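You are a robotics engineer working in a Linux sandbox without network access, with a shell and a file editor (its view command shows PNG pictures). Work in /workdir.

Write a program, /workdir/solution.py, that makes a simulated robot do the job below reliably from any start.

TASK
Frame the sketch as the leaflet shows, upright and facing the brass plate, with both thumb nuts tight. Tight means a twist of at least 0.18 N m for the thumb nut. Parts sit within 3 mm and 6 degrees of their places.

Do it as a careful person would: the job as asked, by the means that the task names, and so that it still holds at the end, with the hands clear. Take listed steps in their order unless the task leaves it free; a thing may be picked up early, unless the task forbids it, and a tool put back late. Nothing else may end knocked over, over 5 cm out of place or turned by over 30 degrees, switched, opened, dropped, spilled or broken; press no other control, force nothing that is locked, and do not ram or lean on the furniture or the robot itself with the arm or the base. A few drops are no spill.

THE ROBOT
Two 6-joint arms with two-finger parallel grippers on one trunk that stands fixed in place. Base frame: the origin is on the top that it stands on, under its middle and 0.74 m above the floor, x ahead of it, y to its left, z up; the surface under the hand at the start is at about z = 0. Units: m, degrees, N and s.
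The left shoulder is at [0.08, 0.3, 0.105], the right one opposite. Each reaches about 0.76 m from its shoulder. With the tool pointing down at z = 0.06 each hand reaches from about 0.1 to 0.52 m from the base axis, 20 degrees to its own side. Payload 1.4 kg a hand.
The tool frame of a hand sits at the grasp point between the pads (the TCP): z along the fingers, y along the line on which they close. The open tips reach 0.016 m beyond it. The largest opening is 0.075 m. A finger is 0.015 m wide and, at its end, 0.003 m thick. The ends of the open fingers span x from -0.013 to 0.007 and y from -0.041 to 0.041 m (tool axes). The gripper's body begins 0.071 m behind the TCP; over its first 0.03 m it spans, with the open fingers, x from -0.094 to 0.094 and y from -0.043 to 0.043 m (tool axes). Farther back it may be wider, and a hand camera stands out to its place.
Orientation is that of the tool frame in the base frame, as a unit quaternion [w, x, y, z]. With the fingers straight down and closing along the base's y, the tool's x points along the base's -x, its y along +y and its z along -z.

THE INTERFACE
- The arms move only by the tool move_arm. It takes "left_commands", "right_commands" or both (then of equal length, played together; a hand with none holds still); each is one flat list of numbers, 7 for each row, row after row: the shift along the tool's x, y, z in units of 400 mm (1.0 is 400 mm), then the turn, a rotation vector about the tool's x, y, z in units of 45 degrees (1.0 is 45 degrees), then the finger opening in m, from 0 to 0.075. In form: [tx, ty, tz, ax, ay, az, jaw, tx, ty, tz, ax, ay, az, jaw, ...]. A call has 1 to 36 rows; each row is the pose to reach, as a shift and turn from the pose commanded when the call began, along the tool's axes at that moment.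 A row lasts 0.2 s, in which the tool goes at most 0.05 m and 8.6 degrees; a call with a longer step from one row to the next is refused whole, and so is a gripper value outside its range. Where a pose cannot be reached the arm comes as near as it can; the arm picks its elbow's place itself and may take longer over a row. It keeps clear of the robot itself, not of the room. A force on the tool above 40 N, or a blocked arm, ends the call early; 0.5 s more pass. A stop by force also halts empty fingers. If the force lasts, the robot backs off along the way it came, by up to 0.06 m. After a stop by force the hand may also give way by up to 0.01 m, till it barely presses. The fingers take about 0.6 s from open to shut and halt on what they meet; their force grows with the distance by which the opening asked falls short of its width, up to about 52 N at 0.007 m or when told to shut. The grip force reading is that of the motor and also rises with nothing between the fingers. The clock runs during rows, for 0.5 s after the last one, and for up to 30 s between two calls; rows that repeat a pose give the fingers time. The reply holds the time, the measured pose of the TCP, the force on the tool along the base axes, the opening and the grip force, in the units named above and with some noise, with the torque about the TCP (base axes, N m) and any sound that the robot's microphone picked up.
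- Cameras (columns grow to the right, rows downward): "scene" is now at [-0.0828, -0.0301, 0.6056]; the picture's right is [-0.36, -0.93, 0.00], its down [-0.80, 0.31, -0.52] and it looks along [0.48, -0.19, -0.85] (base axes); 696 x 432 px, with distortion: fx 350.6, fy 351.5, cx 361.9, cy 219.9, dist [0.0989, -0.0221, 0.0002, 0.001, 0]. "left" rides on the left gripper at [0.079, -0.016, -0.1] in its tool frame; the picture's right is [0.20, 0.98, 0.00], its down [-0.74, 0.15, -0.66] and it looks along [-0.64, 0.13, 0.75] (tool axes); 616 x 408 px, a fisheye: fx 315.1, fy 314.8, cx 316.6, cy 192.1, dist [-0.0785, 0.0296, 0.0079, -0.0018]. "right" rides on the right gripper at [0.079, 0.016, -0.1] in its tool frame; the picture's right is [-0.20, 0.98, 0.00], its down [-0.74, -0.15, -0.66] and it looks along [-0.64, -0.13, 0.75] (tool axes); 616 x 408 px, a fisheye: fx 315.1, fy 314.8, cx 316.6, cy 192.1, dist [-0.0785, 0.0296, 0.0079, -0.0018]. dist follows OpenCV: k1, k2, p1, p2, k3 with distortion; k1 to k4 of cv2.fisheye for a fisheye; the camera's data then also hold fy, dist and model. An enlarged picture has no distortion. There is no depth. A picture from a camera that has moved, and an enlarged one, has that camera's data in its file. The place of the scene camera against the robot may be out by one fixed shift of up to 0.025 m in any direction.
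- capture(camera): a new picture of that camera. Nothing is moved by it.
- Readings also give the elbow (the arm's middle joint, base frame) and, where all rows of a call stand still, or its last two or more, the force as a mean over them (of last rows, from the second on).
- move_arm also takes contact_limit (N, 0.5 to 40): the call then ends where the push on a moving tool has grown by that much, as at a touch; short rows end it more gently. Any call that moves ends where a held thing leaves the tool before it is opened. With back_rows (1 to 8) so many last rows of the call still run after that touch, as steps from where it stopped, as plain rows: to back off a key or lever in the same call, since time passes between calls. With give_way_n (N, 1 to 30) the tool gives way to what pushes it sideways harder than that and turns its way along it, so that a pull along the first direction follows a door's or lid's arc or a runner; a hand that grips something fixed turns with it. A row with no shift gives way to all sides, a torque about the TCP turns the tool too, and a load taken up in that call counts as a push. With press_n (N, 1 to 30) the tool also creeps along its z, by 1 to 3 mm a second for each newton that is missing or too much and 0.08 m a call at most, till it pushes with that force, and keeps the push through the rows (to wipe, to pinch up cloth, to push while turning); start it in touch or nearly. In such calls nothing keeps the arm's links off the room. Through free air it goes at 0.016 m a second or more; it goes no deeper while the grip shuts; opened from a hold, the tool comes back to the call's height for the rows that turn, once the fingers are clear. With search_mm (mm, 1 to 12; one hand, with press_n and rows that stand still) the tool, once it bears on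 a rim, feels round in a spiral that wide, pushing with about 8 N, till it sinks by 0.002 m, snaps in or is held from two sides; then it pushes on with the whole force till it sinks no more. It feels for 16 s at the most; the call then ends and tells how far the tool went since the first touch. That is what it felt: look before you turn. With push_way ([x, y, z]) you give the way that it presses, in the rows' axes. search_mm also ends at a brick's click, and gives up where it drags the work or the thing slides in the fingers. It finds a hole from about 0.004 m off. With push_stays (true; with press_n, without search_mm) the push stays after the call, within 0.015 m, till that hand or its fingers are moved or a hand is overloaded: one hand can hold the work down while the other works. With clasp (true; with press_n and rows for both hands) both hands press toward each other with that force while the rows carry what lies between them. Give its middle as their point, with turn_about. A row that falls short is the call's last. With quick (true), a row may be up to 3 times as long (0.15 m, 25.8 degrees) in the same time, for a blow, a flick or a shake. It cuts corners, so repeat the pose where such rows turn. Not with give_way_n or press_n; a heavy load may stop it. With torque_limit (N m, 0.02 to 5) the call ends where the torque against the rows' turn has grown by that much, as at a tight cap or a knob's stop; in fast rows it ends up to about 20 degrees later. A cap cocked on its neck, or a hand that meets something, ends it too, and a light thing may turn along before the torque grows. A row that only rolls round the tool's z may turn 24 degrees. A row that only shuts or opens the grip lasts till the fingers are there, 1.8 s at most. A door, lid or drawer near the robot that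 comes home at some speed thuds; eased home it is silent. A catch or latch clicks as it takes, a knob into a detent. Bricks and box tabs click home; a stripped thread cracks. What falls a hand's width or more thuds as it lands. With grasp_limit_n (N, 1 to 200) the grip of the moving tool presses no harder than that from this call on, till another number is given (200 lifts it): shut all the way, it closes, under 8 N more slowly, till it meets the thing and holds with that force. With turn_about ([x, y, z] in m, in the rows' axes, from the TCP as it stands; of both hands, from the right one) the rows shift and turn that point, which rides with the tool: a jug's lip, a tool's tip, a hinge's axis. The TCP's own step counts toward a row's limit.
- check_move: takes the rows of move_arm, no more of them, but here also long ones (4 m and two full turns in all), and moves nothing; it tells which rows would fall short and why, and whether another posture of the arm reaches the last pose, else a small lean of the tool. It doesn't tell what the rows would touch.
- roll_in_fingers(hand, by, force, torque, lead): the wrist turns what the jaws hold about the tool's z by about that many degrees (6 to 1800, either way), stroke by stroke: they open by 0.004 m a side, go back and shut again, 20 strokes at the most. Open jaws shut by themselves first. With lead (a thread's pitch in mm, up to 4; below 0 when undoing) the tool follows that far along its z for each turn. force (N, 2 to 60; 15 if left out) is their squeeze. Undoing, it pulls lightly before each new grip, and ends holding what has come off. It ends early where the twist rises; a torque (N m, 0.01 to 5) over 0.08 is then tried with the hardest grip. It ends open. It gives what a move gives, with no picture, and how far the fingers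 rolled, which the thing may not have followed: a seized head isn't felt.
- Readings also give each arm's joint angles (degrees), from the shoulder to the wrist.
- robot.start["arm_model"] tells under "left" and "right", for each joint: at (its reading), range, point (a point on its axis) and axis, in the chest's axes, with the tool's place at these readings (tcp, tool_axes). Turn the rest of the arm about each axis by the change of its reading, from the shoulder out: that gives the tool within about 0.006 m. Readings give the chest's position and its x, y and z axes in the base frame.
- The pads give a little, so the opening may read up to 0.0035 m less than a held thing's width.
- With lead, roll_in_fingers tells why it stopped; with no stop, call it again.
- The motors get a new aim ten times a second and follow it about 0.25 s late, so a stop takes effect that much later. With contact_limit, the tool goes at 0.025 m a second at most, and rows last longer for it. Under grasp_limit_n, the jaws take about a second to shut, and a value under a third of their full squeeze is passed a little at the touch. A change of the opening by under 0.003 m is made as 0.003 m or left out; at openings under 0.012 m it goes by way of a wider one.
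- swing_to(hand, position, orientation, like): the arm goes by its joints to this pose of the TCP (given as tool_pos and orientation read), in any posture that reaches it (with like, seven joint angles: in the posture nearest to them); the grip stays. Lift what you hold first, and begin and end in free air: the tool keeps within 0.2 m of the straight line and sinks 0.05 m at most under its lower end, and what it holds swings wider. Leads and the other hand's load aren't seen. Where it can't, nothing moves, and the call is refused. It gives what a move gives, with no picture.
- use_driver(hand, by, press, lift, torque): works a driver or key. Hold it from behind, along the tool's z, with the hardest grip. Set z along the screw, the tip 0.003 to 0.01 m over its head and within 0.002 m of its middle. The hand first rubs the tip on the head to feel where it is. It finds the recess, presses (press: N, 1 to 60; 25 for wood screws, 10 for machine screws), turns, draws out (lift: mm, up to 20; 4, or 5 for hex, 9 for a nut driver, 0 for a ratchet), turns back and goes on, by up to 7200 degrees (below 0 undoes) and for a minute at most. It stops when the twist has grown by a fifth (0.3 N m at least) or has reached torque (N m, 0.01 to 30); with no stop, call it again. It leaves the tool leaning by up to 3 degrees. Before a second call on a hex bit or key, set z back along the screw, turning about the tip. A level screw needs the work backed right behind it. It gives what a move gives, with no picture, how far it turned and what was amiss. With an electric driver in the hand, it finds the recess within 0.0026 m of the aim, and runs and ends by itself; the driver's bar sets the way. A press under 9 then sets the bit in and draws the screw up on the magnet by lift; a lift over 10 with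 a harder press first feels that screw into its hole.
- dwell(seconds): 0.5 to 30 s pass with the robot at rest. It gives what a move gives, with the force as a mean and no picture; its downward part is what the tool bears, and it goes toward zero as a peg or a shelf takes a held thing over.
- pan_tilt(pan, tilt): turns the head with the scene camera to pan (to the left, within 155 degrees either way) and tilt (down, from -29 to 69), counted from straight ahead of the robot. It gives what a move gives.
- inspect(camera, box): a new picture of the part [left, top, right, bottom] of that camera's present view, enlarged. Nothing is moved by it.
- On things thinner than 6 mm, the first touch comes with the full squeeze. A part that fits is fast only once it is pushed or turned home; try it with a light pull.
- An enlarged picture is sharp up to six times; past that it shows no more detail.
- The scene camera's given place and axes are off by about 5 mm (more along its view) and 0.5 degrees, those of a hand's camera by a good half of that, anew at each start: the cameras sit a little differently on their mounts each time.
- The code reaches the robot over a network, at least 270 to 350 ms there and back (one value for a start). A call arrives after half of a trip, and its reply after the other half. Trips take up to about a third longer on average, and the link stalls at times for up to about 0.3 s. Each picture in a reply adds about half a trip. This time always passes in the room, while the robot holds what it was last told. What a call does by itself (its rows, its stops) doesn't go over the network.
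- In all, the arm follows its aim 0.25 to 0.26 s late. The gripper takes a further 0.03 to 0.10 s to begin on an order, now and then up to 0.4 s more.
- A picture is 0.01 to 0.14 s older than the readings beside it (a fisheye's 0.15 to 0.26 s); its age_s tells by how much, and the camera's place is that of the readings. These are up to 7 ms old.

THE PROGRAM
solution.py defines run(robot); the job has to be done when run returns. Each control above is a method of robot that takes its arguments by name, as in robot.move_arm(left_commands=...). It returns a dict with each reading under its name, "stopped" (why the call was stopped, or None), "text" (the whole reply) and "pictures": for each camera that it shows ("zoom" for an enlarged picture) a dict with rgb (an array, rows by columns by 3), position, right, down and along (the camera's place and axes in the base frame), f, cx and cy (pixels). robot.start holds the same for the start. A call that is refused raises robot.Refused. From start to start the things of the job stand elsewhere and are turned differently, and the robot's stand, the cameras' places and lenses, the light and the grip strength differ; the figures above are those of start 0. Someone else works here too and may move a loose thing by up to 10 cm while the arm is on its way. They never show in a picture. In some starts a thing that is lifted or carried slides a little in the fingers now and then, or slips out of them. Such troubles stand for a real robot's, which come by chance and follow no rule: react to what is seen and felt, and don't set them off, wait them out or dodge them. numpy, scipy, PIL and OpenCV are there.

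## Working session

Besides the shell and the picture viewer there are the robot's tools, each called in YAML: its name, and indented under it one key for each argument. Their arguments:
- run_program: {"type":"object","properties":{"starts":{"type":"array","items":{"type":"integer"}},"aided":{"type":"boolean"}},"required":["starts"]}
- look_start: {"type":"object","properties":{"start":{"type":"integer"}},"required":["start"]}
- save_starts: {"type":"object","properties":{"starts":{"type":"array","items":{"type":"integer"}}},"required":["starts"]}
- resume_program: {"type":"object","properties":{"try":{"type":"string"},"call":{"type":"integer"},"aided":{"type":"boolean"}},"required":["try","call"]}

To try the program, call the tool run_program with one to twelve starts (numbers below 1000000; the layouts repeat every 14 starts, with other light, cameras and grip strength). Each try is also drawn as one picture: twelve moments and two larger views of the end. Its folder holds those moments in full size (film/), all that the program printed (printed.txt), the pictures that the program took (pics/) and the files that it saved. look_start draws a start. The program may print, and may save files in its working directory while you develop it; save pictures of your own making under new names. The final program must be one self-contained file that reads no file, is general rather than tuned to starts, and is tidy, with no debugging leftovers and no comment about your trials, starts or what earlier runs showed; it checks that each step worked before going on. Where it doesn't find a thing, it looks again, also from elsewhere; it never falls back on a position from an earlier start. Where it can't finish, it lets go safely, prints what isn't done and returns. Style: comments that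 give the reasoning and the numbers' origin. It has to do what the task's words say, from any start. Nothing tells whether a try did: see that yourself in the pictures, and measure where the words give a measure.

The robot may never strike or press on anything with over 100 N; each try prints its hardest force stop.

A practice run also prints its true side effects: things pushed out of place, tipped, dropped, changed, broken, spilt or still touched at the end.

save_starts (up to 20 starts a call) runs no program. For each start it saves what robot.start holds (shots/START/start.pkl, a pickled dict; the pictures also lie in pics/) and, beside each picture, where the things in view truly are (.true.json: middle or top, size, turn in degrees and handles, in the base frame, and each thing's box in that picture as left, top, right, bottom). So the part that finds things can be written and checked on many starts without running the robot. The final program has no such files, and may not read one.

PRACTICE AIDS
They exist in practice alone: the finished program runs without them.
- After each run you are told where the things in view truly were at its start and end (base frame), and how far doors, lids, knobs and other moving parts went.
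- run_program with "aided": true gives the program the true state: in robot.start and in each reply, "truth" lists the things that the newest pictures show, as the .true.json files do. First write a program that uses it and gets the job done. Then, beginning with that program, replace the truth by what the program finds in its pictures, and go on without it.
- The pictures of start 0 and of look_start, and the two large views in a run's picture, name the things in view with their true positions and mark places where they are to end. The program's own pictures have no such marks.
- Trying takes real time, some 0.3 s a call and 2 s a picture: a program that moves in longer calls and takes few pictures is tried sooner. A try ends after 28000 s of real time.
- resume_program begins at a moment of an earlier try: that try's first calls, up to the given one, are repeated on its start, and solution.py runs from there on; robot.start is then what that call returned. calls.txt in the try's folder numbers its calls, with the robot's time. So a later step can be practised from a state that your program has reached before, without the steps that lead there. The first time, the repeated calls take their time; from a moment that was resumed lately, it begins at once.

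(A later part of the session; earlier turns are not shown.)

```bash
cd /workdir && dev/tw2 066; cat src/10* src/20* src/30*
```

```text
066_start161 0.25,0.22,0.4 (14.8) t5.78| 0.19,0.25,0.4 (14.8) t5.67| 
066_start162 0.19,0.29,0.48 (16.3) t5.83| 0.32,0.0,0.4 (5.5) t6.14| 
066_start163 0.12,0.25,0.43 (17.0) t5.83| 0.17,0.16,0.35 (16.6) t5.78| 
066_start164 0.19,0.18,0.24 (17.0) t5.78| 0.2,0.26,0.58 (12.3) t6.14| 0.03,0.28,0.32 (14.8) t5.67| 
066_start165 0.15,0.28,0.38 (12.2) t6.04| 0.11,0.18,0.46 (13.9) t5.67| 
066_start166 0.12,0.3,0.34 (17.4) t5.67| 0.15,0.22,0.46 (15.0) t5.67| 
066_start167 0.21,0.3,0.42 (18.3) t5.83| 0.15,0.19,0.51 (15.3) t5.67| 
066_start168 0.03,0.14,0.33 (6.4) t5.83| 0.13,0.25,0.35 (13.4) t6.04| 
066_start169 0.14,0.16,0.46 (16.4) t5.67| 0.1,0.3,0.45 (15.6) t5.67| 
066_start170 0.21,0.31,0.51 (13.6) t6.04| 0.07,0.24,0.34 (18.0) t5.67| 
066_start171 0.21,0.3,0.44 (17.2) t5.83| 0.18,0.25,0.4 (17.0) t5.67| 
# ---------------------------------------------------------------- poses
# Metres and radians throughout. A pose is a 4x4 matrix; most helpers take stacks of them.

MM, DEG = 1e-3, np.pi / 180
EX, EY, EZ = np.eye(3)


def pose(R=np.eye(3), p=(0, 0, 0)):
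    M = np.eye(4)
    M[:3, :3], M[:3, 3] = R, p
    return M


def shift(x=0.0, y=0.0, z=0.0):
    return pose(p=(x, y, z))


def spin(axis, angle):
    """Turn about x, y or z (axis 0, 1, 2); the angle may be an array."""
    angle = np.asarray(angle, float)
    M = np.tile(np.eye(4), angle.shape + (1, 1))
    i, j = (axis + 1) % 3, (axis + 2) % 3
    M[..., i, i] = M[..., j, j] = np.cos(angle)
    M[..., j, i] = np.sin(angle)
    M[..., i, j] = -M[..., j, i]
    return M


def inv(M):
    out = np.zeros_like(M)
    out[..., :3, :3] = np.swapaxes(M[..., :3, :3], -1, -2)
    out[..., :3, 3] = -np.einsum("...ji,...j->...i", M[..., :3, :3], M[..., :3, 3])
    out[..., 3, 3] = 1
    return out


def apply(M, points):
    """Points (n, 3) under one pose or under a stack of poses."""
    offset = M[:3, 3] if M.ndim == 2 else M[..., None, :3, 3]
    return np.asarray(points) @ np.swapaxes(M[..., :3, :3], -1, -2) + offset


def step(d):
    """The pose of a small move d = (shift, rotation vector)."""
    return pose(Rotation.from_rotvec(d[3:]).as_matrix(), d[:3])


def unstep(M):
    return np.r_[M[:3, 3], Rotation.from_matrix(M[:3, :3]).as_rotvec()]


def between(A, B, fractions):
    d = unstep(inv(A) @ B)
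    return np.array([A @ step(d * f) for f in fractions])


def adjoint(M):
    """Takes small moves in the axes of M to moves in the axes that M is given in."""
    R, out = M[:3, :3], np.zeros((6, 6))
    out[:3, :3] = out[3:, 3:] = R
    out[:3, 3:] = np.cross(M[:3, 3], R.T).T
    return out


def on_table(x, y, yaw):
    return shift(x, y) @ spin(2, yaw)


def heading(v):
    return np.arctan2(v[..., 1], v[..., 0])


def norm(v):
    return np.linalg.norm(v, axis=-1)


def box_corners(lo, hi):
    return np.array(list(itertools.product(*zip(lo, hi))), float)


# ---------------------------------------------------------------- the arm's geometry
# Link lengths and ranges are those of robot.start["arm_model"], with the joints renamed
# (turn, shoulder, elbow, wrist pitch, wrist yaw, roll) and the left arm's mirrored signs undone.

FOOT = {"left": (0.06, 0.3, 0.105), "right": (0.06, -0.3, 0.105)}
LINKS = [((0, 0, 0), 2), ((0.02, 0, 0), 1), ((0, 0, 0.264), 1),
         ((-0.06, 0, 0.245), 1), ((0, 0, 0.074), 0), ((0, 0, 0), 2)]
TCP = np.array([0.044, 0, 0.1663])
Q_LOW = np.array([-148, -88, 26, -88, -88, -118]) * DEG   # elbow: 12 degrees short of straight
Q_HIGH = np.array([148, 118, 175, 88, 88, 118]) * DEG
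DOWN = spin(1, np.pi)                                     # fingers down, the camera toward -x


def link_frames(hand, q):
    """Frames of the six links and of the tool, (..., 7, 4, 4)."""
    q, M, frames = np.asarray(q), shift(*FOOT[hand]), []
    for i, (offset, axis) in enumerate(LINKS):
        M = M @ shift(*offset) @ spin(axis, q[..., i])
        frames.append(M)
    return np.stack(frames + [M @ shift(*TCP)], -3)


def forward(hand, q):
    return link_frames(hand, q)[..., 6, :, :]


def inverse(hand, M):
    """Joint angles (elbow up) for tool poses; out of reach gives a straight elbow, which is out of range."""
    wrist = M[..., :3, 3] - M[..., :3, :3] @ TCP - FOOT[hand]
    turn = heading(wrist)
    R = spin(2, -turn) @ M
    pitch = np.arctan2(R[..., 0, 2], R[..., 2, 2]) % (2 * np.pi)
    yaw = np.arcsin(np.clip(-R[..., 1, 2], -1, 1))
    roll = np.arctan2(R[..., 1, 0], R[..., 1, 1])
    out = norm(wrist[..., :2]) - 0.02 - 0.074 * np.sin(pitch)
    up = wrist[..., 2] - 0.074 * np.cos(pitch)
    a, b = 0.264, np.hypot(0.245, 0.06)
    bend = np.arccos(np.clip((out ** 2 + up ** 2 - a * a - b * b) / (2 * a * b), -1, 1))
    shoulder = np.arctan2(out, up) - np.arctan2(b * np.sin(bend), a + b * np.cos(bend))
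    elbow = bend + np.arctan2(0.06, 0.245)
    return np.stack([turn, shoulder, elbow, pitch - shoulder - elbow, yaw, roll], -1)


def range_left(q):
    """How far the tightest joint is from its end."""
    return np.minimum(q - Q_LOW, Q_HIGH - q).min(-1)


def joint_axes(frames):
    return np.stack([frames[..., i, :3, axis] for i, (_, axis) in enumerate(LINKS)], -2)


def joint_twists(frames):
    """6x6: how each joint moves what lies beyond it, as a small move about the origin."""
    axes = joint_axes(frames)
    return np.hstack([np.cross(frames[:6, :3, 3], axes), axes]).T


def gravity_load(frames):
    """Rough torque of the arm's own weight on each joint (N m); only its trend matters."""
    places, axes = frames[..., :3, 3], joint_axes(frames)
    load = np.zeros(axes.shape[:-1])
    for link, mass in ((1, 1.4), (2, 1.0), (3, 0.8), (5, 0.9)):
        middle = (places[..., link, :] + places[..., link + 1, :]) / 2
        torque = np.cross(middle[..., None, :] - places[..., :link + 1, :], -9.81 * mass * EZ)
        load[..., :link + 1] += (torque * axes[..., :link + 1, :]).sum(-1)
    return load
# ---------------------------------------------------------------- the parts' shapes
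# Sizes in millimetres, measured from close pictures. Each part's origin is the middle of its foot.

class Shape:
    """What a part looks like (its edges, a sample every millimetre) and the boxes that it fills."""

    def __init__(self, colour):
        self.colour = colour
        self.samples = np.zeros((0, 13))   # point, direction, the two faces' normals, number of the edge
        self.rounds = []                   # upright cylinders, whose outline depends on the view
        self.boxes = []
        self.hull = []                     # fewer boxes, to keep clear of
        self.brass_marks = []              # points that tell its front from its back
        self.rests = [[np.eye(4)]]         # the ways in which it can lie on the table, grouped by outline
        self.twins = [np.eye(4)]           # the turns that leave it as good as it was
        self.turn_symmetry = 2             # how often it looks the same in a full turn, when upright

    def add_samples(self, points, directions, one, other):
        columns = np.broadcast_arrays(np.asarray(points) * MM, directions, one, other)
        number = np.full((len(points), 1), len(self.samples))
        self.samples = np.vstack([self.samples, np.hstack([*columns, number])])

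    def edge(self, a, b, one, other):
        a, b = np.array(a, float), np.array(b, float)
        n = max(1, round(norm(b - a)))
        self.add_samples(a + np.outer((np.arange(n) + 0.5) / n, b - a), (b - a) / norm(b - a), one, other)

    def line_loop(self, corners, normal):
        for a, b in zip(corners, corners[1:] + corners[:1]):
            self.edge(a, b, normal, normal)

    def rectangle(self, x0, x1, y0, y1, z, normal=EZ):
        self.line_loop([(x0, y0, z), (x1, y0, z), (x1, y1, z), (x0, y1, z)], normal)

    def circle(self, x, radius, z, normal=EZ, rim=False):
        for quarter in range(4):
            n = int(np.ceil(radius * np.pi / 2))
            angle = (quarter + (np.arange(n) + 0.5) / n) * np.pi / 2
            out = np.c_[np.cos(angle), np.sin(angle), np.zeros(n)]
            self.add_samples((x, 0, z) + radius * out, np.cross(EZ, out), normal, out if rim else normal)

    def prism(self, outline, foot, top):
        """The outline runs anticlockwise. Inside corners lie in the dark and are left out."""
        corners, height = np.c_[outline, np.full(len(outline), foot)], top - foot
        runs = np.roll(corners, -1, 0) - corners
        normals = np.cross(runs / norm(runs)[:, None], EZ)
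        for i, (a, run) in enumerate(zip(corners, runs)):
            self.edge(a, a + run, normals[i], -EZ)
            self.edge(a + height * EZ, a + run + height * EZ, normals[i], EZ)
            if np.cross(normals[i - 1], normals[i])[2] > 0:
                self.edge(a, a + height * EZ, normals[i - 1], normals[i])

    def fill(self, lo, hi):
        self.boxes.append(np.array([lo, hi], float) * MM)

    def block(self, length, width, height, bevel=0.0):
        x, y = length / 2, width / 2
        self.prism([(-x, -y), (x, -y), (x, y), (-x, y)], bevel, height)
        self.set_size(length, width, height)

    def set_size(self, *size):
        self.size = np.array(size) * MM
        self.hull.append(np.array([self.size * (-0.5, -0.5, 0), self.size * (0.5, 0.5, 1)]))

    @property
    def middle(self):
        return self.size * EZ / 2

    def corners(self):
        return box_corners(*self.hull[0])

    def skin(self):
        """Points on the hull, at most 15 mm apart."""
        points = []
        for lo, hi in self.hull:
            steps = [np.linspace(a, b, int((b - a) / (15 * MM)) + 2) for a, b in zip(lo, hi)]
            grid = np.array(list(itertools.product(*steps)))
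            points.append(grid[((grid == lo) | (grid == hi)).any(1)])
        return np.vstack(points)

    def edges_from(self, eye):
        """The samples on edges that face the eye, which is given in the part's axes."""
        towards = eye - self.samples[:, :3]
        facing = np.maximum((towards * self.samples[:, 6:9]).sum(1), (towards * self.samples[:, 9:12]).sum(1))
        found = [self.samples[facing > 0]]
        for x, radius, z0, z1 in self.rounds:
            away = eye[:2] - (x * MM, 0)
            for side in (-1, 1):
                angle = heading(away) + side * np.arccos(min(1, radius * MM / norm(away)))
                outline = np.zeros((round(z1 - z0), 13))
                outline[:, :2] = np.array([x + radius * np.cos(angle), radius * np.sin(angle)]) * MM
                outline[:, 2] = (z0 + 0.5 + np.arange(len(outline))) * MM
                outline[:, 5], outline[:, 12] = 1, -len(found)
                found.append(outline)
        return np.vstack(found)


ROD_X, ROD_TOP = 79 * MM, 145 * MM
BASE_TOP, POCKET_FLOOR, SIDE_TOP = 20 * MM, 16 * MM, 118 * MM
HOLE_X = 3 * MM            # a side's hole lies this far behind its middle
GROOVE_PITCH = 11.2 * MM
SLOT_PITCH, SLOT_FLOOR = 40 * MM, 5 * MM
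BRASS_PLATE = np.array([(-35, -37, 20), (35, -25, 21)]) * MM


def base_shape():
    """The brass plate marks the front, which is toward -y."""
    shape = Shape("slate")
    shape.block(210, 80, 20, bevel=1.8)
    shape.fill((-105, -40, 1.8), (105, 40, 20))
    shape.rectangle(-35, 35, -37, -25, 20.6)
    shape.brass_marks = np.array([(x, -31, 20) for x in range(-30, 31, 5)]) * MM
    shape.turn_symmetry = 1
    for side in (-1, 1):
        shape.rectangle(side * 63, side * 89, -19, 19, 20.1)
        shape.rounds.append((side * 79, 2.7, 24, 127))
        shape.circle(side * 79, 1.9, 145.5)
        shape.fill((side * 79 - 2.1, -2.1, 20), (side * 79 + 2.1, 2.1, 144.5))
        shape.hull.append(np.array([(side * 79 - 3, -3, 0), (side * 79 + 3, 3, 146)]) * MM)
    return shape


def side_shape():
    """The three grooves are on the face toward -x."""
    shape = Shape("wood")
    outline = [(12, -18), (12, 18), (-12, 18)]
    for y in (11.2, 0, -11.2):
        outline += [(-12, y + 2.25), (-5, y + 2.25), (-5, y - 2.25), (-12, y - 2.25)]
    shape.prism(outline + [(-12, -18)], 0, 102)
    shape.set_size(24, 36, 102)
    shape.turn_symmetry = 1
    shape.twins.append(shift(z=102 * MM) @ spin(0, np.pi))
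    lying = spin(1, 90 * DEG) @ shift(z=-51 * MM)
    shape.rests.append([shift(z=z * MM) @ spin(0, roll * DEG) @ lying for roll, z in ((90, 18), (0, 12), (180, 12))])
    shape.rectangle(-0.65, 6.65, -3.65, 3.65, 102)
    shape.rectangle(-0.65, 6.65, -3.65, 3.65, 0, -EZ)
    shape.fill((-5, -18, 0), (12, 18, 102))
    for y0, y1 in ((-18, -13.45), (-8.95, -2.25), (2.25, 8.95), (13.45, 18)):
        shape.fill((-12, y0, 0), (-4, y1, 102))
    return shape


def rail_shape():
    shape = Shape("wood")
    shape.block(184, 36, 14)
    shape.fill((-92, -18, 0), (92, 18, 14))
    shape.twins.append(spin(2, np.pi))
    for x in (-79, 79):
        shape.circle(x, 4, 14)
        shape.circle(x, 4, 0, -EZ)
    return shape


def rack_shape():
    shape = Shape("wood")
    shape.block(160, 110, 24)
    shape.fill((-80, -55, 0), (80, 55, 24))
    for y in (-40, 0, 40):
        shape.rectangle(-71.5, 71.5, y - 2.4, y + 2.4, 24)
    return shape


def sheet_shape(colour, window=False):
    shape = Shape(colour)
    shape.block(140, 2.9, 96)
    strips = [(-70, 70, 0, 96)]
    if window:
        strips = [(-70, -50, 0, 96), (50, 70, 0, 96), (-70, 70, 0, 14), (-70, 70, 82, 96)]
        for side in (-1, 1):
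            shape.line_loop([(x, side * 1.45, z) for x, z in ((-50, 14), (50, 14), (50, 82), (-50, 82))], side * EY)
    for x0, x1, z0, z1 in strips:
        shape.fill((x0, -1.45, z0), (x1, 1.45, z1))
    return shape


def nut_shape():
    """A cap nut: a knurl with a narrower collar under it, in which the hole opens."""
    shape = Shape("brass")
    shape.set_size(26, 26, 18)
    shape.turn_symmetry = 360
    shape.twins = list(spin(2, np.arange(0, 360, 15) * DEG))
    on_edge, upside_down = shift(z=13 * MM) @ spin(1, 90 * DEG) @ shift(z=-9 * MM), shift(z=18 * MM) @ spin(1, np.pi)
    shape.rests[0] += [on_edge, upside_down]
    shape.circle(0, 11.1, 18, rim=True)
    shape.circle(0, 12.95, 5, -EZ, rim=True)
    shape.circle(0, 9.1, 0, -EZ, rim=True)
    shape.circle(0, 4.5, 0, -EZ)
    shape.rounds += [(0, 12.95, 5, 16), (0, 9.1, 0, 5)]
    for x, y in ((9, 9), (11.7, 5), (5, 11.7)):
        shape.fill((-x, -y, 5), (x, y, 16))
        shape.fill((-0.7 * x, -0.7 * y, 0), (0.7 * x, 0.7 * y, 18))
    return shape
# ---------------------------------------------------------------- what is where
# The readings are several degrees and millimetres off, and the parts fit within one millimetre.
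# So one Kalman filter holds the errors of arms and cameras together with the parts' poses.
# Everything that has a pose is a node: locate() gives that pose and how it moves with the state.

def spread(shift_mm, turn_deg):
    """Six standard deviations for a pose."""
    return np.r_[np.broadcast_to(shift_mm, 3) * MM, np.broadcast_to(turn_deg, 3) * DEG]


class Belief:
    def __init__(self):
        self.x, self.P = np.zeros(0), np.zeros((0, 0))

    def add(self, sigmas):
        block = slice(len(self.x), len(self.x) + len(sigmas))
        self.x, self.P = np.pad(self.x, (0, len(sigmas))), np.pad(self.P, (0, len(sigmas)))
        self.loosen(block, sigmas)
        return block

    def loosen(self, block, sigmas):
        self.P[block, block] += np.diag(np.square(sigmas))

    def fade(self, block, keep, sigmas):
        """Keeps that share of what is known of the block and draws the rest anew."""
        keep = np.broadcast_to(keep, len(sigmas))
        self.x[block] *= keep
        self.P[block] *= keep[:, None]
        self.P[:, block] *= keep
        self.loosen(block, sigmas * np.sqrt(1 - keep ** 2))

    def update(self, node, viewer, misfit):
        """misfit(pose of node as viewer sees it) gives residuals of unit spread and their slopes."""
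        prior = self.x.copy()
        for _ in range(3):
            M, H = relation(node, viewer)
            residuals, slopes = misfit(M)
            weight = slopes.T @ slopes
            gain = self.P @ H.T @ np.linalg.inv(np.eye(6) + weight @ H @ self.P @ H.T)
            self.x = prior + gain @ (weight @ H @ (self.x - prior) - slopes.T @ residuals)
        self.P -= gain @ weight @ H @ self.P
        self.P = (self.P + self.P.T) / 2


def relation(node, viewer):
    """The node's pose in the viewer's axes, and how the state moves it along its own axes."""
    (M, J), (V, K) = node.locate(), viewer.locate()
    return inv(V) @ M, adjoint(inv(M)) @ (J - K)


class Node:
    """Something that rides on a parent node. The table is the node without a parent."""

    def __init__(self, belief, parent=None, local=np.eye(4), sigmas=np.zeros(6)):
        self.belief, self.parent, self.local = belief, parent, local
        self.block = belief.add(sigmas)

    def locate(self):
        if self.parent is None:
            return np.eye(4), np.zeros((6, len(self.belief.x)))
        M, J = self.parent.locate()
        M = M @ self.local @ step(self.belief.x[self.block])
        J[:, self.block] += adjoint(M)
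        return M, J

    @property
    def pose(self):
        return self.locate()[0]

    def seen_from(self, viewer):
        return inv(viewer.pose) @ self.pose

    def doubt(self, viewer):
        """Covariance of the pose relative to the viewer, along the node's own axes."""
        H = relation(self, viewer)[1]
        return H @ self.belief.P @ H.T

    def put(self, parent, local, sigmas=np.zeros(6)):
        """Starts anew from a guess."""
        self.parent, self.local = parent, local
        self.belief.fade(self.block, 0.0, sigmas)

    def hand_to(self, parent, twin=np.eye(4)):
        """Rides on that parent from now on, without moving. A twin gives a symmetric part other axes."""
        belief = self.belief
        M, H = relation(self, parent)
        self.parent, self.local, H = parent, M @ twin, adjoint(inv(twin)) @ H
        belief.x[self.block] = 0
        belief.P[self.block] = H @ belief.P
        belief.P[:, self.block] = belief.P @ H.T

    def loosen(self, sigmas, axes=np.eye(4)):
        """It may have moved by that much, along axes that are given in its own."""
        root = adjoint(axes) * sigmas
        self.belief.P[self.block, self.block] += root @ root.T


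class Tool(Node):
    """The true tool frame: each joint is off by a constant, by sag under load,
    by a bend that changes slowly with the posture, and by its play."""
    PLAY, BEND = np.full(6, 0.1 * DEG), np.full(6, 0.2 * DEG)

    def __init__(self, belief, hand):
        self.belief, self.hand = belief, hand
        self.q = None
        self.foot = belief.add(spread(12, (1, 1, 0.3)))
        self.offset = belief.add(np.array([1.5, 1.5, 1.5, 3, 3, 3]) * DEG)
        self.sag = belief.add(np.array([0, 0.1, 0.1, 0.3, 0.3, 0.3]) * DEG)   # per N m
        self.bend, self.play = belief.add(self.BEND), belief.add(self.PLAY)

    def read(self, q):
        if self.q is not None:
            moved = np.abs(q - self.q) / DEG
            self.belief.fade(self.play, np.exp(-moved / 2), self.PLAY)
            self.belief.fade(self.bend, np.exp(-(moved + moved[1:4].mean()) / 80), self.BEND)
        self.q = q

    def unsettle(self):
        self.belief.loosen(self.bend, 2 * self.BEND)

    def error(self, q):
        x = self.belief.x
        return x[self.offset] + x[self.bend] + x[self.play] + x[self.sag] * gravity_load(link_frames(self.hand, q))

    def frames(self, q):
        """The true frames of links and tool at the readings q."""
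        return step(self.belief.x[self.foot]) @ link_frames(self.hand, q + self.error(q))

    def readings_for(self, M):
        """The readings at which the tool truly has the poses M."""
        true = inverse(self.hand, inv(step(self.belief.x[self.foot])) @ M)
        return true - self.error(true - self.belief.x[self.offset])

    def locate(self):
        frames = self.frames(self.q)
        twists = joint_twists(frames)
        J = np.zeros((6, len(self.belief.x)))
        J[:, self.foot] = np.eye(6)
        J[:, self.offset] = J[:, self.bend] = J[:, self.play] = twists
        J[:, self.sag] = twists * gravity_load(frames)
        return frames[6], J


class Part(Node):
    """lift is the fingers' last stretch down to it, and its first way up."""

    def __init__(self, belief, name, shape, grips=(), lift=0.04, mass=0.04):
        super().__init__(belief)
        self.name, self.shape, self.grips, self.lift, self.mass = name, shape, grips, lift, mass
        self.turns = 0.0   # of a nut on its rod

    @property
    def found(self):
        return self.parent is not None and (not isinstance(self.parent, Part) or self.parent.found)

    @property
    def heavy(self):
        return self.mass > 0.2

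    def rest(self, M):
        """The pose M, moved over the table's origin."""
        return shift(*-apply(M, self.shape.middle)[:2]) @ M

    def slide(self, mm, degrees):
        """It may have moved that far over the table."""
        self.loosen(spread((mm, mm, 0.1), (0.05, 0.05, degrees)), pose(self.pose[:3, :3].T, self.shape.middle))

    def corners(self):
        return apply(self.pose, np.vstack([box_corners(*box) for box in self.shape.hull]))
```

run_program:
  starts: [172,173,174,175,176,177,178,179,180,181,182]
  aided: true

```text
start 172: the program ran to its end; ended at 1722 s after 842 calls; force stops 0; side effects: none; picture: runs/067_start172/film.png
truly, at the start (base frame, m): frame base middle [0.195, -0.215, 0.073], turned -91.0 degrees; frame side middle [0.004, -0.403, 0.051], turned -155.0 degrees; frame side middle [0.42, -0.218, 0.051], turned -141.0 degrees; ball and cone sketch middle [0.368, -0.342, 0.053], turned -89.0 degrees; window mount middle [0.328, -0.343, 0.053], turned -89.0 degrees; acrylic pane middle [0.288, -0.343, 0.053], turned -89.0 degrees; top rail middle [0.319, -0.024, 0.007], turned -65.0 degrees; thumb nut middle [0.282, -0.489, 0.009], turned 106.0 degrees; manikin thigh middle [0.351, 0.325, 0.05], turned -90.0 degrees; manikin chest middle [0.351, 0.21, 0.05], turned -90.0 degrees; manikin shin middle [0.288, 0.325, 0.05], turned -90.0 degrees; sheet rack middle [0.325, -0.343, 0.012], turned -89.0 degrees; manikin forearm middle [0.281, 0.247, 0.052], turned -90.0 degrees; peg board middle [0.283, 0.25, 0.021], turned -90.0 degrees; manikin forearm middle [0.281, 0.177, 0.052], turned -90.0 degrees; framing leaflet middle [0.589, -0.28, 0.133], turned -90.0 degrees
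truly, at the end (base frame, m): frame base middle [0.165, -0.033, 0.073], turned -92.0 degrees; frame side middle [0.163, -0.108, 0.067], turned -93.0 degrees; frame side middle [0.168, 0.043, 0.067], turned 89.0 degrees; ball and cone sketch middle [0.177, -0.034, 0.068], turned -92.0 degrees; window mount middle [0.165, -0.032, 0.068], turned -92.0 degrees; acrylic pane middle [0.155, -0.032, 0.068], turned -92.0 degrees; top rail middle [0.166, -0.032, 0.125], turned -92.0 degrees; thumb nut middle [0.168, 0.046, 0.141], turned -168.0 degrees; thumb nut middle [0.163, -0.112, 0.141], turned 80.0 degrees; manikin thigh middle [0.351, 0.325, 0.05], turned -90.0 degrees; manikin chest middle [0.351, 0.21, 0.05], turned -90.0 degrees; manikin shin middle [0.288, 0.325, 0.05], turned -90.0 degrees; manikin forearm middle [0.281, 0.247, 0.052], turned -90.0 degrees; peg board middle [0.283, 0.25, 0.021], turned -90.0 degrees; manikin forearm middle [0.281, 0.177, 0.052], turned -90.0 degrees; manikin upper arm middle [0.213, 0.213, 0.033], turned -90.0 degrees

start 173: the program ran to its end; ended at 1694 s after 788 calls; force stops 0; side effects: none; picture: runs/067_start173/film.png
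truly, at the start (base frame, m): frame base middle [0.241, -0.283, 0.073], turned 177.0 degrees; frame side middle [0.33, -0.489, 0.051], turned 134.0 degrees; frame side middle [0.216, -0.111, 0.051], turned 35.0 degrees; ball and cone sketch middle [0.383, -0.116, 0.053], turned -81.0 degrees; window mount middle [0.343, -0.122, 0.053], turned -81.0 degrees; acrylic pane middle [0.304, -0.129, 0.053], turned -81.0 degrees; top rail middle [0.26, 0.055, 0.007], turned 3.0 degrees; thumb nut middle [0.421, -0.37, 0.009], turned 178.0 degrees; manikin chest middle [0.351, 0.31, 0.05], turned -90.0 degrees; manikin forearm middle [0.281, 0.277, 0.052], turned -90.0 degrees; manikin forearm middle [0.281, 0.347, 0.052], turned -90.0 degrees; manikin thigh middle [0.351, 0.425, 0.05], turned -90.0 degrees; peg board middle [0.283, 0.35, 0.021], turned -90.0 degrees; manikin shin middle [0.288, 0.425, 0.05], turned -90.0 degrees; manikin upper arm middle [0.213, 0.313, 0.033], turned -90.0 degrees; sheet rack middle [0.341, -0.122, 0.012], turned -81.0 degrees
truly, at the end (base frame, m): frame base middle [0.187, -0.03, 0.073], turned -140.0 degrees; frame side middle [0.245, 0.019, 0.067], turned 41.0 degrees; frame side middle [0.128, -0.079, 0.067], turned -140.0 degrees; ball and cone sketch middle [0.193, -0.039, 0.068], turned -140.0 degrees; window mount middle [0.187, -0.03, 0.068], turned -140.0 degrees; acrylic pane middle [0.179, -0.023, 0.068], turned -140.0 degrees; top rail middle [0.186, -0.03, 0.125], turned 40.0 degrees; thumb nut middle [0.126, -0.081, 0.141], turned -133.0 degrees; thumb nut middle [0.247, 0.021, 0.141], turned -171.0 degrees; manikin chest middle [0.351, 0.31, 0.05], turned -90.0 degrees; manikin forearm middle [0.281, 0.277, 0.052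], turned -90.0 degrees; manikin forearm middle [0.281, 0.347, 0.052], turned -90.0 degrees; manikin thigh middle [0.351, 0.425, 0.05], turned -90.0 degrees; peg board middle [0.283, 0.35, 0.021], turned -90.0 degrees; manikin shin middle [0.288, 0.425, 0.05], turned -90.0 degrees; manikin upper arm middle [0.213, 0.313, 0.033], turned -90.0 degrees

start 174: the program ran to its end; ended at 1618 s after 783 calls; force stops 0; side effects: none; picture: runs/067_start174/film.png
truly, at the start (base frame, m): frame base middle [0.202, -0.179, 0.073], turned -87.0 degrees; frame side middle [0.219, -0.386, 0.051], turned 120.0 degrees; frame side middle [0.282, -0.356, 0.051], turned -87.0 degrees; ball and cone sketch middle [0.37, -0.124, 0.053], turned -93.0 degrees; window mount middle [0.33, -0.122, 0.053], turned -93.0 degrees; acrylic pane middle [0.29, -0.12, 0.053], turned -93.0 degrees; top rail middle [0.231, 0.046, 0.007], turned -162.0 degrees; thumb nut middle [0.363, -0.361, 0.009], turned 43.0 degrees; thumb nut middle [0.096, -0.126, 0.009], turned -74.0 degrees; manikin chest middle [0.301, 0.26, 0.05], turned -90.0 degrees; manikin thigh middle [0.301, 0.375, 0.05], turned -90.0 degrees; framing leaflet middle [0.551, -0.222, 0.133], turned -97.0 degrees; manikin forearm middle [0.231, 0.297, 0.052], turned -90.0 degrees; manikin shin middle [0.238, 0.375, 0.05], turned -90.0 degrees; manikin forearm middle [0.231, 0.227, 0.052], turned -90.0 degrees; peg board middle [0.233, 0.3, 0.021], turned -90.0 degrees
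truly, at the end (base frame, m): frame base middle [0.189, -0.044, 0.073], turned -98.0 degrees; frame side middle [0.178, -0.119, 0.067], turned -99.0 degrees; frame side middle [0.2, 0.031, 0.067], turned 83.0 degrees; ball and cone sketch middle [0.2, -0.046, 0.068], turned -98.0 degrees; window mount middle [0.188, -0.043, 0.068], turned -98.0 degrees; acrylic pane middle [0.178, -0.042, 0.068], turned -98.0 degrees; top rail middle [0.189, -0.045, 0.125], turned -98.0 degrees; thumb nut middle [0.2, 0.034, 0.141], turned 101.0 degrees; thumb nut middle [0.177, -0.122, 0.141], turned -143.0 degrees; manikin chest middle [0.301, 0.26, 0.05], turned -90.0 degrees; manikin thigh middle [0.301, 0.375, 0.05], turned -90.0 degrees; manikin forearm middle [0.231, 0.297, 0.052], turned -90.0 degrees; manikin shin middle [0.238, 0.375, 0.05], turned -90.0 degrees; manikin forearm middle [0.231, 0.227, 0.052], turned -90.0 degrees; peg board middle [0.233, 0.3, 0.021], turned -90.0 degrees; manikin leaflet middle [0.519, 0.49, 0.133], turned -90.0 degrees

start 175: the program ran to its end; ended at 1654 s after 882 calls; force stops 0; side effects: none; picture: runs/067_start175/film.png
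truly, at the start (base frame, m): frame base middle [0.128, -0.119, 0.073], turned 2.0 degrees; frame side middle [0.241, -0.263, 0.051], turned 152.0 degrees; frame side middle [0.42, -0.328, 0.051], turned 4.0 degrees; ball and cone sketch middle [0.434, -0.106, 0.053], turned -108.0 degrees; window mount middle [0.396, -0.093, 0.053], turned -108.0 degrees; acrylic pane middle [0.358, -0.081, 0.053], turned -108.0 degrees; top rail middle [0.342, 0.107, 0.007], turned -41.0 degrees; thumb nut middle [0.27, -0.136, 0.009], turned -8.0 degrees; manikin chest middle [0.351, 0.31, 0.05], turned -90.0 degrees; manikin forearm middle [0.281, 0.277, 0.052], turned -90.0 degrees; manikin forearm middle [0.281, 0.347, 0.052], turned -90.0 degrees; manikin thigh middle [0.351, 0.425, 0.05], turned -90.0 degrees; peg board middle [0.283, 0.35, 0.021], turned -90.0 degrees; manikin shin middle [0.288, 0.425, 0.05], turned -90.0 degrees; manikin upper arm middle [0.213, 0.313, 0.033], turned -90.0 degrees; sheet rack middle [0.394, -0.093, 0.012], turned -108.0 degrees
truly, at the end (base frame, m): frame base middle [0.154, -0.023, 0.073], turned -83.0 degrees; frame side middle [0.163, -0.099, 0.067], turned -84.0 degrees; frame side middle [0.145, 0.052, 0.067], turned 98.0 degrees; ball and cone sketch middle [0.165, -0.022, 0.068], turned -83.0 degrees; window mount middle [0.154, -0.023, 0.068], turned -83.0 degrees; acrylic pane middle [0.143, -0.024, 0.068], turned -83.0 degrees; top rail middle [0.154, -0.023, 0.125], turned -83.0 degrees; thumb nut middle [0.144, 0.055, 0.141], turned 15.0 degrees; thumb nut middle [0.164, -0.102, 0.141], turned 141.0 degrees; manikin chest middle [0.351, 0.31, 0.05], turned -90.0 degrees; manikin forearm middle [0.281, 0.277, 0.052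], turned -90.0 degrees; manikin forearm middle [0.281, 0.347, 0.052], turned -90.0 degrees; manikin thigh middle [0.351, 0.425, 0.05], turned -90.0 degrees; peg board middle [0.283, 0.35, 0.021], turned -90.0 degrees; manikin shin middle [0.288, 0.425, 0.05], turned -90.0 degrees; manikin upper arm middle [0.213, 0.313, 0.033], turned -90.0 degrees

start 176: the program ran to its end; ended at 1759 s after 733 calls; force stops 0; side effects: none; picture: runs/067_start176/film.png
truly, at the start (base frame, m): frame base middle [0.174, -0.122, 0.073], turned -144.0 degrees; frame side middle [0.363, -0.299, 0.051], turned 34.0 degrees; frame side middle [0.424, -0.243, 0.051], turned 13.0 degrees; ball and cone sketch middle [0.411, -0.089, 0.053], turned -87.0 degrees; window mount middle [0.371, -0.091, 0.053], turned -87.0 degrees; acrylic pane middle [0.331, -0.094, 0.053], turned -87.0 degrees; top rail middle [0.264, 0.147, 0.007], turned -9.0 degrees; thumb nut middle [0.235, -0.301, 0.009], turned -58.0 degrees; thumb nut middle [0.292, -0.272, 0.009], turned 122.0 degrees; manikin chest middle [0.351, 0.41, 0.05], turned -90.0 degrees; manikin forearm middle [0.281, 0.377, 0.052], turned -90.0 degrees; manikin forearm middle [0.281, 0.447, 0.052], turned -90.0 degrees; framing leaflet middle [0.575, -0.176, 0.133], turned -87.0 degrees; peg board middle [0.283, 0.45, 0.021], turned -90.0 degrees; sheet rack middle [0.369, -0.092, 0.012], turned -87.0 degrees; manikin upper arm middle [0.213, 0.413, 0.033], turned -90.0 degrees
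truly, at the end (base frame, m): frame base middle [0.18, -0.034, 0.073], turned -139.0 degrees; frame side middle [0.123, -0.083, 0.067], turned -139.0 degrees; frame side middle [0.238, 0.017, 0.067], turned 41.0 degrees; ball and cone sketch middle [0.187, -0.041, 0.068], turned -139.0 degrees; window mount middle [0.181, -0.033, 0.068], turned -139.0 degrees; acrylic pane middle [0.173, -0.025, 0.068], turned -139.0 degrees; top rail middle [0.179, -0.033, 0.125], turned 41.0 degrees; thumb nut middle [0.121, -0.085, 0.141], turned -3.0 degrees; thumb nut middle [0.24, 0.018, 0.141], turned 134.0 degrees; manikin chest middle [0.351, 0.41, 0.05], turned -90.0 degrees; manikin forearm middle [0.281, 0.377, 0.052], turned -90.0 degrees; manikin forearm middle [0.281, 0.447, 0.052], turned -90.0 degrees; peg board middle [0.283, 0.45, 0.021], turned -90.0 degrees; manikin upper arm middle [0.213, 0.413, 0.033], turned -90.0 degrees; manikin thigh middle [0.351, 0.525, 0.05], turned -90.0 degrees; manikin shin middle [0.288, 0.525, 0.05], turned -90.0 degrees

start 177: the program ran to its end; ended at 1714 s after 721 calls; force stops 0; side effects: none; picture: runs/067_start177/film.png
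truly, at the start (base frame, m): frame base middle [0.098, -0.477, 0.073], turned -154.0 degrees; frame side middle [0.227, -0.316, 0.051], turned -16.0 degrees; frame side middle [0.405, -0.376, 0.051], turned 152.0 degrees; ball and cone sketch middle [0.431, -0.246, 0.053], turned -84.0 degrees; window mount middle [0.391, -0.25, 0.053], turned -84.0 degrees; acrylic pane middle [0.352, -0.254, 0.053], turned -84.0 degrees; top rail middle [0.263, -0.06, 0.007], turned 52.0 degrees; thumb nut middle [0.285, -0.249, 0.009], turned 156.0 degrees; thumb nut middle [0.284, -0.392, 0.009], turned 85.0 degrees; manikin thigh middle [0.351, 0.325, 0.05], turned -90.0 degrees; manikin chest middle [0.351, 0.21, 0.05], turned -90.0 degrees; sheet rack middle [0.389, -0.25, 0.012], turned -84.0 degrees; manikin shin middle [0.288, 0.325, 0.05], turned -90.0 degrees; manikin forearm middle [0.281, 0.247, 0.052], turned -90.0 degrees; peg board middle [0.283, 0.25, 0.021], turned -90.0 degrees; manikin forearm middle [0.281, 0.177, 0.052], turned -90.0 degrees
truly, at the end (base frame, m): frame base middle [0.117, -0.007, 0.073], turned -88.0 degrees; frame side middle [0.12, -0.083, 0.067], turned -89.0 degrees; frame side middle [0.115, 0.069, 0.067], turned 93.0 degrees; ball and cone sketch middle [0.128, -0.006, 0.068], turned -88.0 degrees; window mount middle [0.117, -0.007, 0.068], turned -88.0 degrees; acrylic pane middle [0.107, -0.007, 0.068], turned -88.0 degrees; top rail middle [0.117, -0.006, 0.125], turned 92.0 degrees; thumb nut middle [0.12, -0.086, 0.141], turned -159.0 degrees; thumb nut middle [0.114, 0.072, 0.141], turned 162.0 degrees; manikin thigh middle [0.351, 0.325, 0.05], turned -90.0 degrees; manikin chest middle [0.351, 0.21, 0.05], turned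 -90.0 degrees; manikin shin middle [0.288, 0.325, 0.05], turned -90.0 degrees; manikin forearm middle [0.281, 0.247, 0.052], turned -90.0 degrees; peg board middle [0.283, 0.25, 0.021], turned -90.0 degrees; manikin forearm middle [0.281, 0.177, 0.052], turned -90.0 degrees; manikin upper arm middle [0.213, 0.213, 0.033], turned -90.0 degrees

start 178: the program ran to its end; ended at 1550 s after 694 calls; force stops 0; side effects: none; picture: runs/067_start178/film.png
truly, at the start (base frame, m): frame base middle [0.159, -0.002, 0.073], turned -68.0 degrees; frame side middle [0.129, -0.394, 0.051], turned 55.0 degrees; frame side middle [0.179, -0.459, 0.051], turned -10.0 degrees; ball and cone sketch middle [0.403, -0.247, 0.053], turned -85.0 degrees; window mount middle [0.368, -0.25, 0.053], turned -85.0 degrees; acrylic pane middle [0.328, -0.253, 0.053], turned -85.0 degrees; top rail middle [0.292, -0.04, 0.007], turned -98.0 degrees; thumb nut middle [0.255, -0.284, 0.009], turned 93.0 degrees; thumb nut middle [0.278, -0.416, 0.009], turned 83.0 degrees; manikin chest middle [0.351, 0.26, 0.05], turned -90.0 degrees; manikin thigh middle [0.351, 0.375, 0.05], turned -90.0 degrees; sheet rack middle [0.366, -0.25, 0.012], turned -85.0 degrees; manikin forearm middle [0.281, 0.297, 0.052], turned -90.0 degrees; manikin forearm middle [0.281, 0.227, 0.052], turned -90.0 degrees; manikin shin middle [0.288, 0.375, 0.05], turned -90.0 degrees; peg board middle [0.283, 0.3, 0.021], turned -90.0 degrees
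truly, at the end (base frame, m): frame base middle [0.138, -0.034, 0.073], turned -85.0 degrees; frame side middle [0.145, -0.109, 0.067], turned -85.0 degrees; frame side middle [0.132, 0.042, 0.067], turned 95.0 degrees; ball and cone sketch middle [0.15, -0.033, 0.068], turned -85.0 degrees; window mount middle [0.138, -0.033, 0.068], turned -85.0 degrees; acrylic pane middle [0.128, -0.034, 0.068], turned -85.0 degrees; top rail middle [0.138, -0.034, 0.125], turned -85.0 degrees; thumb nut middle [0.146, -0.112, 0.141], turned 169.0 degrees; thumb nut middle [0.131, 0.045, 0.141], turned -174.0 degrees; manikin chest middle [0.351, 0.26, 0.05], turned -90.0 degrees; manikin thigh middle [0.351, 0.375, 0.05], turned -90.0 degrees; manikin forearm middle [0.281, 0.297, 0.052], turned -90.0 degrees; manikin shin middle [0.288, 0.375, 0.05], turned -90.0 degrees; manikin forearm middle [0.281, 0.227, 0.052], turned -90.0 degrees; peg board middle [0.283, 0.3, 0.021], turned -90.0 degrees; manikin upper arm middle [0.213, 0.263, 0.033], turned -90.0 degrees

start 179: the program ran to its end; ended at 1634 s after 837 calls; force stops 0; side effects: none; picture: runs/067_start179/film.png
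truly, at the start (base frame, m): frame base middle [0.384, -0.453, 0.073], turned -104.0 degrees; frame side middle [0.249, -0.407, 0.051], turned 87.0 degrees; frame side middle [0.171, -0.445, 0.051], turned 64.0 degrees; ball and cone sketch middle [0.415, -0.197, 0.053], turned -107.0 degrees; window mount middle [0.382, -0.186, 0.053], turned -107.0 degrees; acrylic pane middle [0.344, -0.175, 0.053], turned -107.0 degrees; top rail middle [0.131, -0.124, 0.007], turned 21.0 degrees; thumb nut middle [0.216, -0.243, 0.009], turned 114.0 degrees; thumb nut middle [0.27, -0.493, 0.009], turned 30.0 degrees; manikin thigh middle [0.351, 0.325, 0.05], turned -90.0 degrees; manikin chest middle [0.351, 0.21, 0.05], turned -90.0 degrees; manikin shin middle [0.288, 0.325, 0.05], turned -90.0 degrees; manikin forearm middle [0.281, 0.247, 0.052], turned -90.0 degrees; peg board middle [0.283, 0.25, 0.021], turned -90.0 degrees; manikin forearm middle [0.281, 0.177, 0.052], turned -90.0 degrees; manikin upper arm middle [0.213, 0.213, 0.033], turned -90.0 degrees
truly, at the end (base frame, m): frame base middle [0.25, -0.09, 0.073], turned -108.0 degrees; frame side middle [0.273, -0.018, 0.067], turned 73.0 degrees; frame side middle [0.227, -0.163, 0.067], turned -109.0 degrees; ball and cone sketch middle [0.261, -0.094, 0.068], turned -108.0 degrees; window mount middle [0.25, -0.09, 0.068], turned -108.0 degrees; acrylic pane middle [0.24, -0.087, 0.068], turned -108.0 degrees; top rail middle [0.25, -0.091, 0.125], turned 72.0 degrees; thumb nut middle [0.226, -0.166, 0.141], turned -176.0 degrees; thumb nut middle [0.274, -0.015, 0.141], turned 119.0 degrees; manikin thigh middle [0.351, 0.325, 0.05], turned -90.0 degrees; manikin chest middle [0.351, 0.21, 0.05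], turned -90.0 degrees; manikin shin middle [0.288, 0.325, 0.05], turned -90.0 degrees; manikin forearm middle [0.281, 0.247, 0.052], turned -90.0 degrees; peg board middle [0.283, 0.25, 0.021], turned -90.0 degrees; manikin forearm middle [0.281, 0.177, 0.052], turned -90.0 degrees; manikin upper arm middle [0.213, 0.213, 0.033], turned -90.0 degrees

start 180: the program ran to its end; ended at 1723 s after 738 calls; force stops 0; side effects: none; picture: runs/067_start180/film.png
truly, at the start (base frame, m): frame base middle [0.201, -0.204, 0.073], turned -89.0 degrees; frame side middle [0.221, -0.051, 0.051], turned 113.0 degrees; frame side middle [0.108, -0.141, 0.051], turned -176.0 degrees; ball and cone sketch middle [0.377, -0.148, 0.053], turned -93.0 degrees; window mount middle [0.337, -0.147, 0.053], turned -93.0 degrees; acrylic pane middle [0.297, -0.145, 0.053], turned -93.0 degrees; top rail middle [0.168, 0.085, 0.007], turned 21.0 degrees; thumb nut middle [0.356, -0.273, 0.009], turned -49.0 degrees; thumb nut middle [0.26, -0.418, 0.009], turned 142.0 degrees; manikin chest middle [0.301, 0.26, 0.05], turned -90.0 degrees; manikin thigh middle [0.301, 0.375, 0.05], turned -90.0 degrees; manikin forearm middle [0.231, 0.297, 0.052], turned -90.0 degrees; manikin shin middle [0.238, 0.375, 0.05], turned -90.0 degrees; manikin forearm middle [0.231, 0.227, 0.052], turned -90.0 degrees; sheet rack middle [0.335, -0.147, 0.012], turned -93.0 degrees; peg board middle [0.233, 0.3, 0.021], turned -90.0 degrees
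truly, at the end (base frame, m): frame base middle [0.21, -0.084, 0.073], turned -91.0 degrees; frame side middle [0.211, -0.008, 0.067], turned 89.0 degrees; frame side middle [0.209, -0.16, 0.067], turned -92.0 degrees; ball and cone sketch middle [0.221, -0.085, 0.068], turned -91.0 degrees; window mount middle [0.209, -0.084, 0.068], turned -91.0 degrees; acrylic pane middle [0.199, -0.084, 0.068], turned -91.0 degrees; top rail middle [0.21, -0.085, 0.125], turned 89.0 degrees; thumb nut middle [0.209, -0.163, 0.141], turned -3.0 degrees; thumb nut middle [0.211, -0.005, 0.141], turned -114.0 degrees; manikin chest middle [0.301, 0.26, 0.05], turned -90.0 degrees; manikin thigh middle [0.301, 0.375, 0.05], turned -90.0 degrees; manikin forearm middle [0.231, 0.297, 0.052], turned -90.0 degrees; manikin shin middle [0.238, 0.375, 0.05], turned -90.0 degrees; manikin forearm middle [0.231, 0.227, 0.052], turned -90.0 degrees; peg board middle [0.233, 0.3, 0.021], turned -90.0 degrees; manikin leaflet middle [0.519, 0.49, 0.133], turned -90.0 degrees

start 181: the program ran to its end; ended at 1541 s after 668 calls; force stops 0; side effects: none; picture: runs/067_start181/film.png
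truly, at the start (base frame, m): frame base middle [0.19, -0.1, 0.073], turned -99.0 degrees; frame side middle [0.329, -0.316, 0.051], turned -21.0 degrees; frame side middle [0.389, -0.367, 0.051], turned -34.0 degrees; ball and cone sketch middle [0.384, -0.115, 0.053], turned -73.0 degrees; window mount middle [0.346, -0.126, 0.053], turned -73.0 degrees; acrylic pane middle [0.308, -0.138, 0.053], turned -73.0 degrees; top rail middle [0.247, 0.132, 0.007], turned 163.0 degrees; thumb nut middle [0.1, -0.073, 0.009], turned 51.0 degrees; thumb nut middle [0.281, -0.276, 0.009], turned 174.0 degrees; manikin chest middle [0.301, 0.36, 0.05], turned -90.0 degrees; framing leaflet middle [0.552, -0.213, 0.133], turned -88.0 degrees; manikin forearm middle [0.231, 0.327, 0.052], turned -90.0 degrees; manikin forearm middle [0.231, 0.397, 0.052], turned -90.0 degrees; sheet rack middle [0.344, -0.127, 0.012], turned -73.0 degrees; manikin thigh middle [0.301, 0.475, 0.05], turned -90.0 degrees; peg board middle [0.233, 0.4, 0.021], turned -90.0 degrees
truly, at the end (base frame, m): frame base middle [0.199, -0.05, 0.073], turned -96.0 degrees; frame side middle [0.207, 0.025, 0.067], turned 85.0 degrees; frame side middle [0.191, -0.126, 0.067], turned -97.0 degrees; ball and cone sketch middle [0.21, -0.051, 0.068], turned -96.0 degrees; window mount middle [0.199, -0.05, 0.068], turned -96.0 degrees; acrylic pane middle [0.189, -0.049, 0.068], turned -96.0 degrees; top rail middle [0.199, -0.05, 0.125], turned -96.0 degrees; thumb nut middle [0.191, -0.129, 0.141], turned 26.0 degrees; thumb nut middle [0.207, 0.028, 0.141], turned -120.0 degrees; manikin chest middle [0.301, 0.36, 0.05], turned -90.0 degrees; manikin forearm middle [0.231, 0.327, 0.052], turned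 -90.0 degrees; manikin forearm middle [0.231, 0.397, 0.052], turned -90.0 degrees; manikin thigh middle [0.301, 0.475, 0.05], turned -90.0 degrees; peg board middle [0.233, 0.4, 0.021], turned -90.0 degrees; manikin shin middle [0.238, 0.475, 0.05], turned -90.0 degrees; sheet rack middle [0.345, -0.127, 0.012], turned -73.0 degrees

start 182: the program ran to its end; ended at 1677 s after 824 calls; force stops 0; side effects: none; picture: runs/067_start182/film.png
truly, at the start (base frame, m): frame base middle [0.248, -0.14, 0.073], turned -89.0 degrees; frame side middle [0.163, -0.452, 0.051], turned -73.0 degrees; frame side middle [0.151, -0.144, 0.018], turned 126.0 degrees; ball and cone sketch middle [0.419, -0.072, 0.053], turned -84.0 degrees; window mount middle [0.379, -0.076, 0.053], turned -84.0 degrees; acrylic pane middle [0.34, -0.08, 0.053], turned -84.0 degrees; top rail middle [0.186, 0.103, 0.007], turned -9.0 degrees; thumb nut middle [0.113, -0.113, 0.009], turned -145.0 degrees; thumb nut middle [0.361, -0.305, 0.009], turned 15.0 degrees; manikin chest middle [0.351, 0.31, 0.05], turned -90.0 degrees; manikin forearm middle [0.281, 0.277, 0.052], turned -90.0 degrees; manikin forearm middle [0.281, 0.347, 0.052], turned -90.0 degrees; manikin thigh middle [0.351, 0.425, 0.05], turned -90.0 degrees; peg board middle [0.283, 0.35, 0.021], turned -90.0 degrees; manikin shin middle [0.288, 0.425, 0.05], turned -90.0 degrees; manikin upper arm middle [0.213, 0.313, 0.033], turned -90.0 degrees
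truly, at the end (base frame, m): frame base middle [0.209, -0.085, 0.073], turned -103.0 degrees; frame side middle [0.226, -0.011, 0.067], turned 78.0 degrees; frame side middle [0.192, -0.159, 0.067], turned -104.0 degrees; ball and cone sketch middle [0.22, -0.088, 0.068], turned -103.0 degrees; window mount middle [0.209, -0.085, 0.068], turned -103.0 degrees; acrylic pane middle [0.198, -0.083, 0.068], turned -103.0 degrees; top rail middle [0.208, -0.084, 0.125], turned 77.0 degrees; thumb nut middle [0.191, -0.162, 0.141], turned 127.0 degrees; thumb nut middle [0.226, -0.008, 0.141], turned 49.0 degrees; manikin chest middle [0.351, 0.31, 0.05], turned -90.0 degrees; manikin forearm middle [0.281, 0.277, 0.052], turned -90.0 degrees; manikin forearm middle [0.281, 0.347, 0.052], turned -90.0 degrees; manikin thigh middle [0.351, 0.425, 0.05], turned -90.0 degrees; peg board middle [0.283, 0.35, 0.021], turned -90.0 degrees; manikin shin middle [0.288, 0.425, 0.05], turned -90.0 degrees; manikin upper arm middle [0.213, 0.313, 0.033], turned -90.0 degrees
```

```bash
cd /workdir && dev/sm 067 130; dev/tw2 067
```

```text
== 067_start172: 24 53 155 252 284 311 341 375 467 616 708  [842 1392s] RS
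      1 [840 1389s] DONE
== 067_start173: 24 101 174 233 260 288 316 346 431 581 660  [788 1424s] RS
      1 [787 1422s] DONE
== 067_start174: 23 94 171 232 262 297 332 363 425 584 639  [783 1352s] RS
      1 [782 1351s] DONE
== 067_start175: 23 58 180 274 303 333 368 399 508 643 757  [882 1349s] RS
      1 [881 1348s] DONE
== 067_start176: 22 48 96 154 186 222 277 317 393 536 594  [733 1452s] RS
      1 [731 1448s] DONE
== 067_start177: 23 73 135 210 244 278 311 353 402 558 585  [721 1459s] RS
      1 [719 1456s] DONE
== 067_start178: 24 45 105 171 202 236 265 301 354 504 549  [694 1297s] RS
      1 [692 1294s] DONE
== 067_start179: 26 139 256 322 353 388 422 468 536 664 708  [837 1360s] RS
      1 [836 1359s] DONE
== 067_start180: 23 64 133 224 257 298 333 380 446 573 597  [738 1404s] RS
      1 [736 1401s] DONE
== 067_start181: 22 45 113 163 196 227 259 295 360 503 541  [668 1299s] RS
      1 [667 1298s] DONE
== 067_start182: 24 65 157 234 268 299 335 447 484 633 670  [824 1419s] RS
      1 [822 1416s] DONE
067_start172 0.08,0.14,0.17 (6.9) t5.64| 0.1,0.26,0.41 (13.0) t6.04| 0.09,0.17,0.37 (15.1) t5.96| 
067_start173 0.2,0.3,0.51 (15.2) t5.83| 0.23,0.28,0.42 (17.1) t5.67| 
067_start174 0.18,0.32,0.39 (13.7) t6.0| 0.17,0.26,0.41 (15.5) t5.83| 
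067_start175 0.18,0.25,0.44 (17.5) t5.78| 0.08,0.27,0.39 (16.0) t5.67| 
067_start176 0.2,0.19,0.42 (17.6) t5.83| 0.29,0.15,0.19 (6.7) t5.67| 0.22,0.07,0.33 (4.6) t6.14| 
067_start177 0.17,0.15,0.33 (9.0) t5.78| 0.22,0.31,0.47 (14.9) t5.96| 
067_start178 0.3,0.14,0.41 (5.3) t6.04| 0.13,0.26,0.5 (15.4) t6.03| 
067_start179 0.18,0.27,0.49 (16.5) t5.67| 0.14,0.3,0.38 (14.4) t5.67| 
067_start180 0.08,0.25,0.45 (16.0) t5.67| 0.26,0.12,0.29 (7.1) t5.67| 0.12,0.16,0.39 (12.8) t6.14| 
067_start181 0.17,0.28,0.43 (16.3) t5.83| 0.12,0.26,0.48 (15.6) t5.67| 
067_start182 0.15,0.27,0.44 (18.0) t5.83| 0.06,0.13,0.23 (9.1) t5.64| 0.23,0.31,0.4 (13.8) t6.04| 
```

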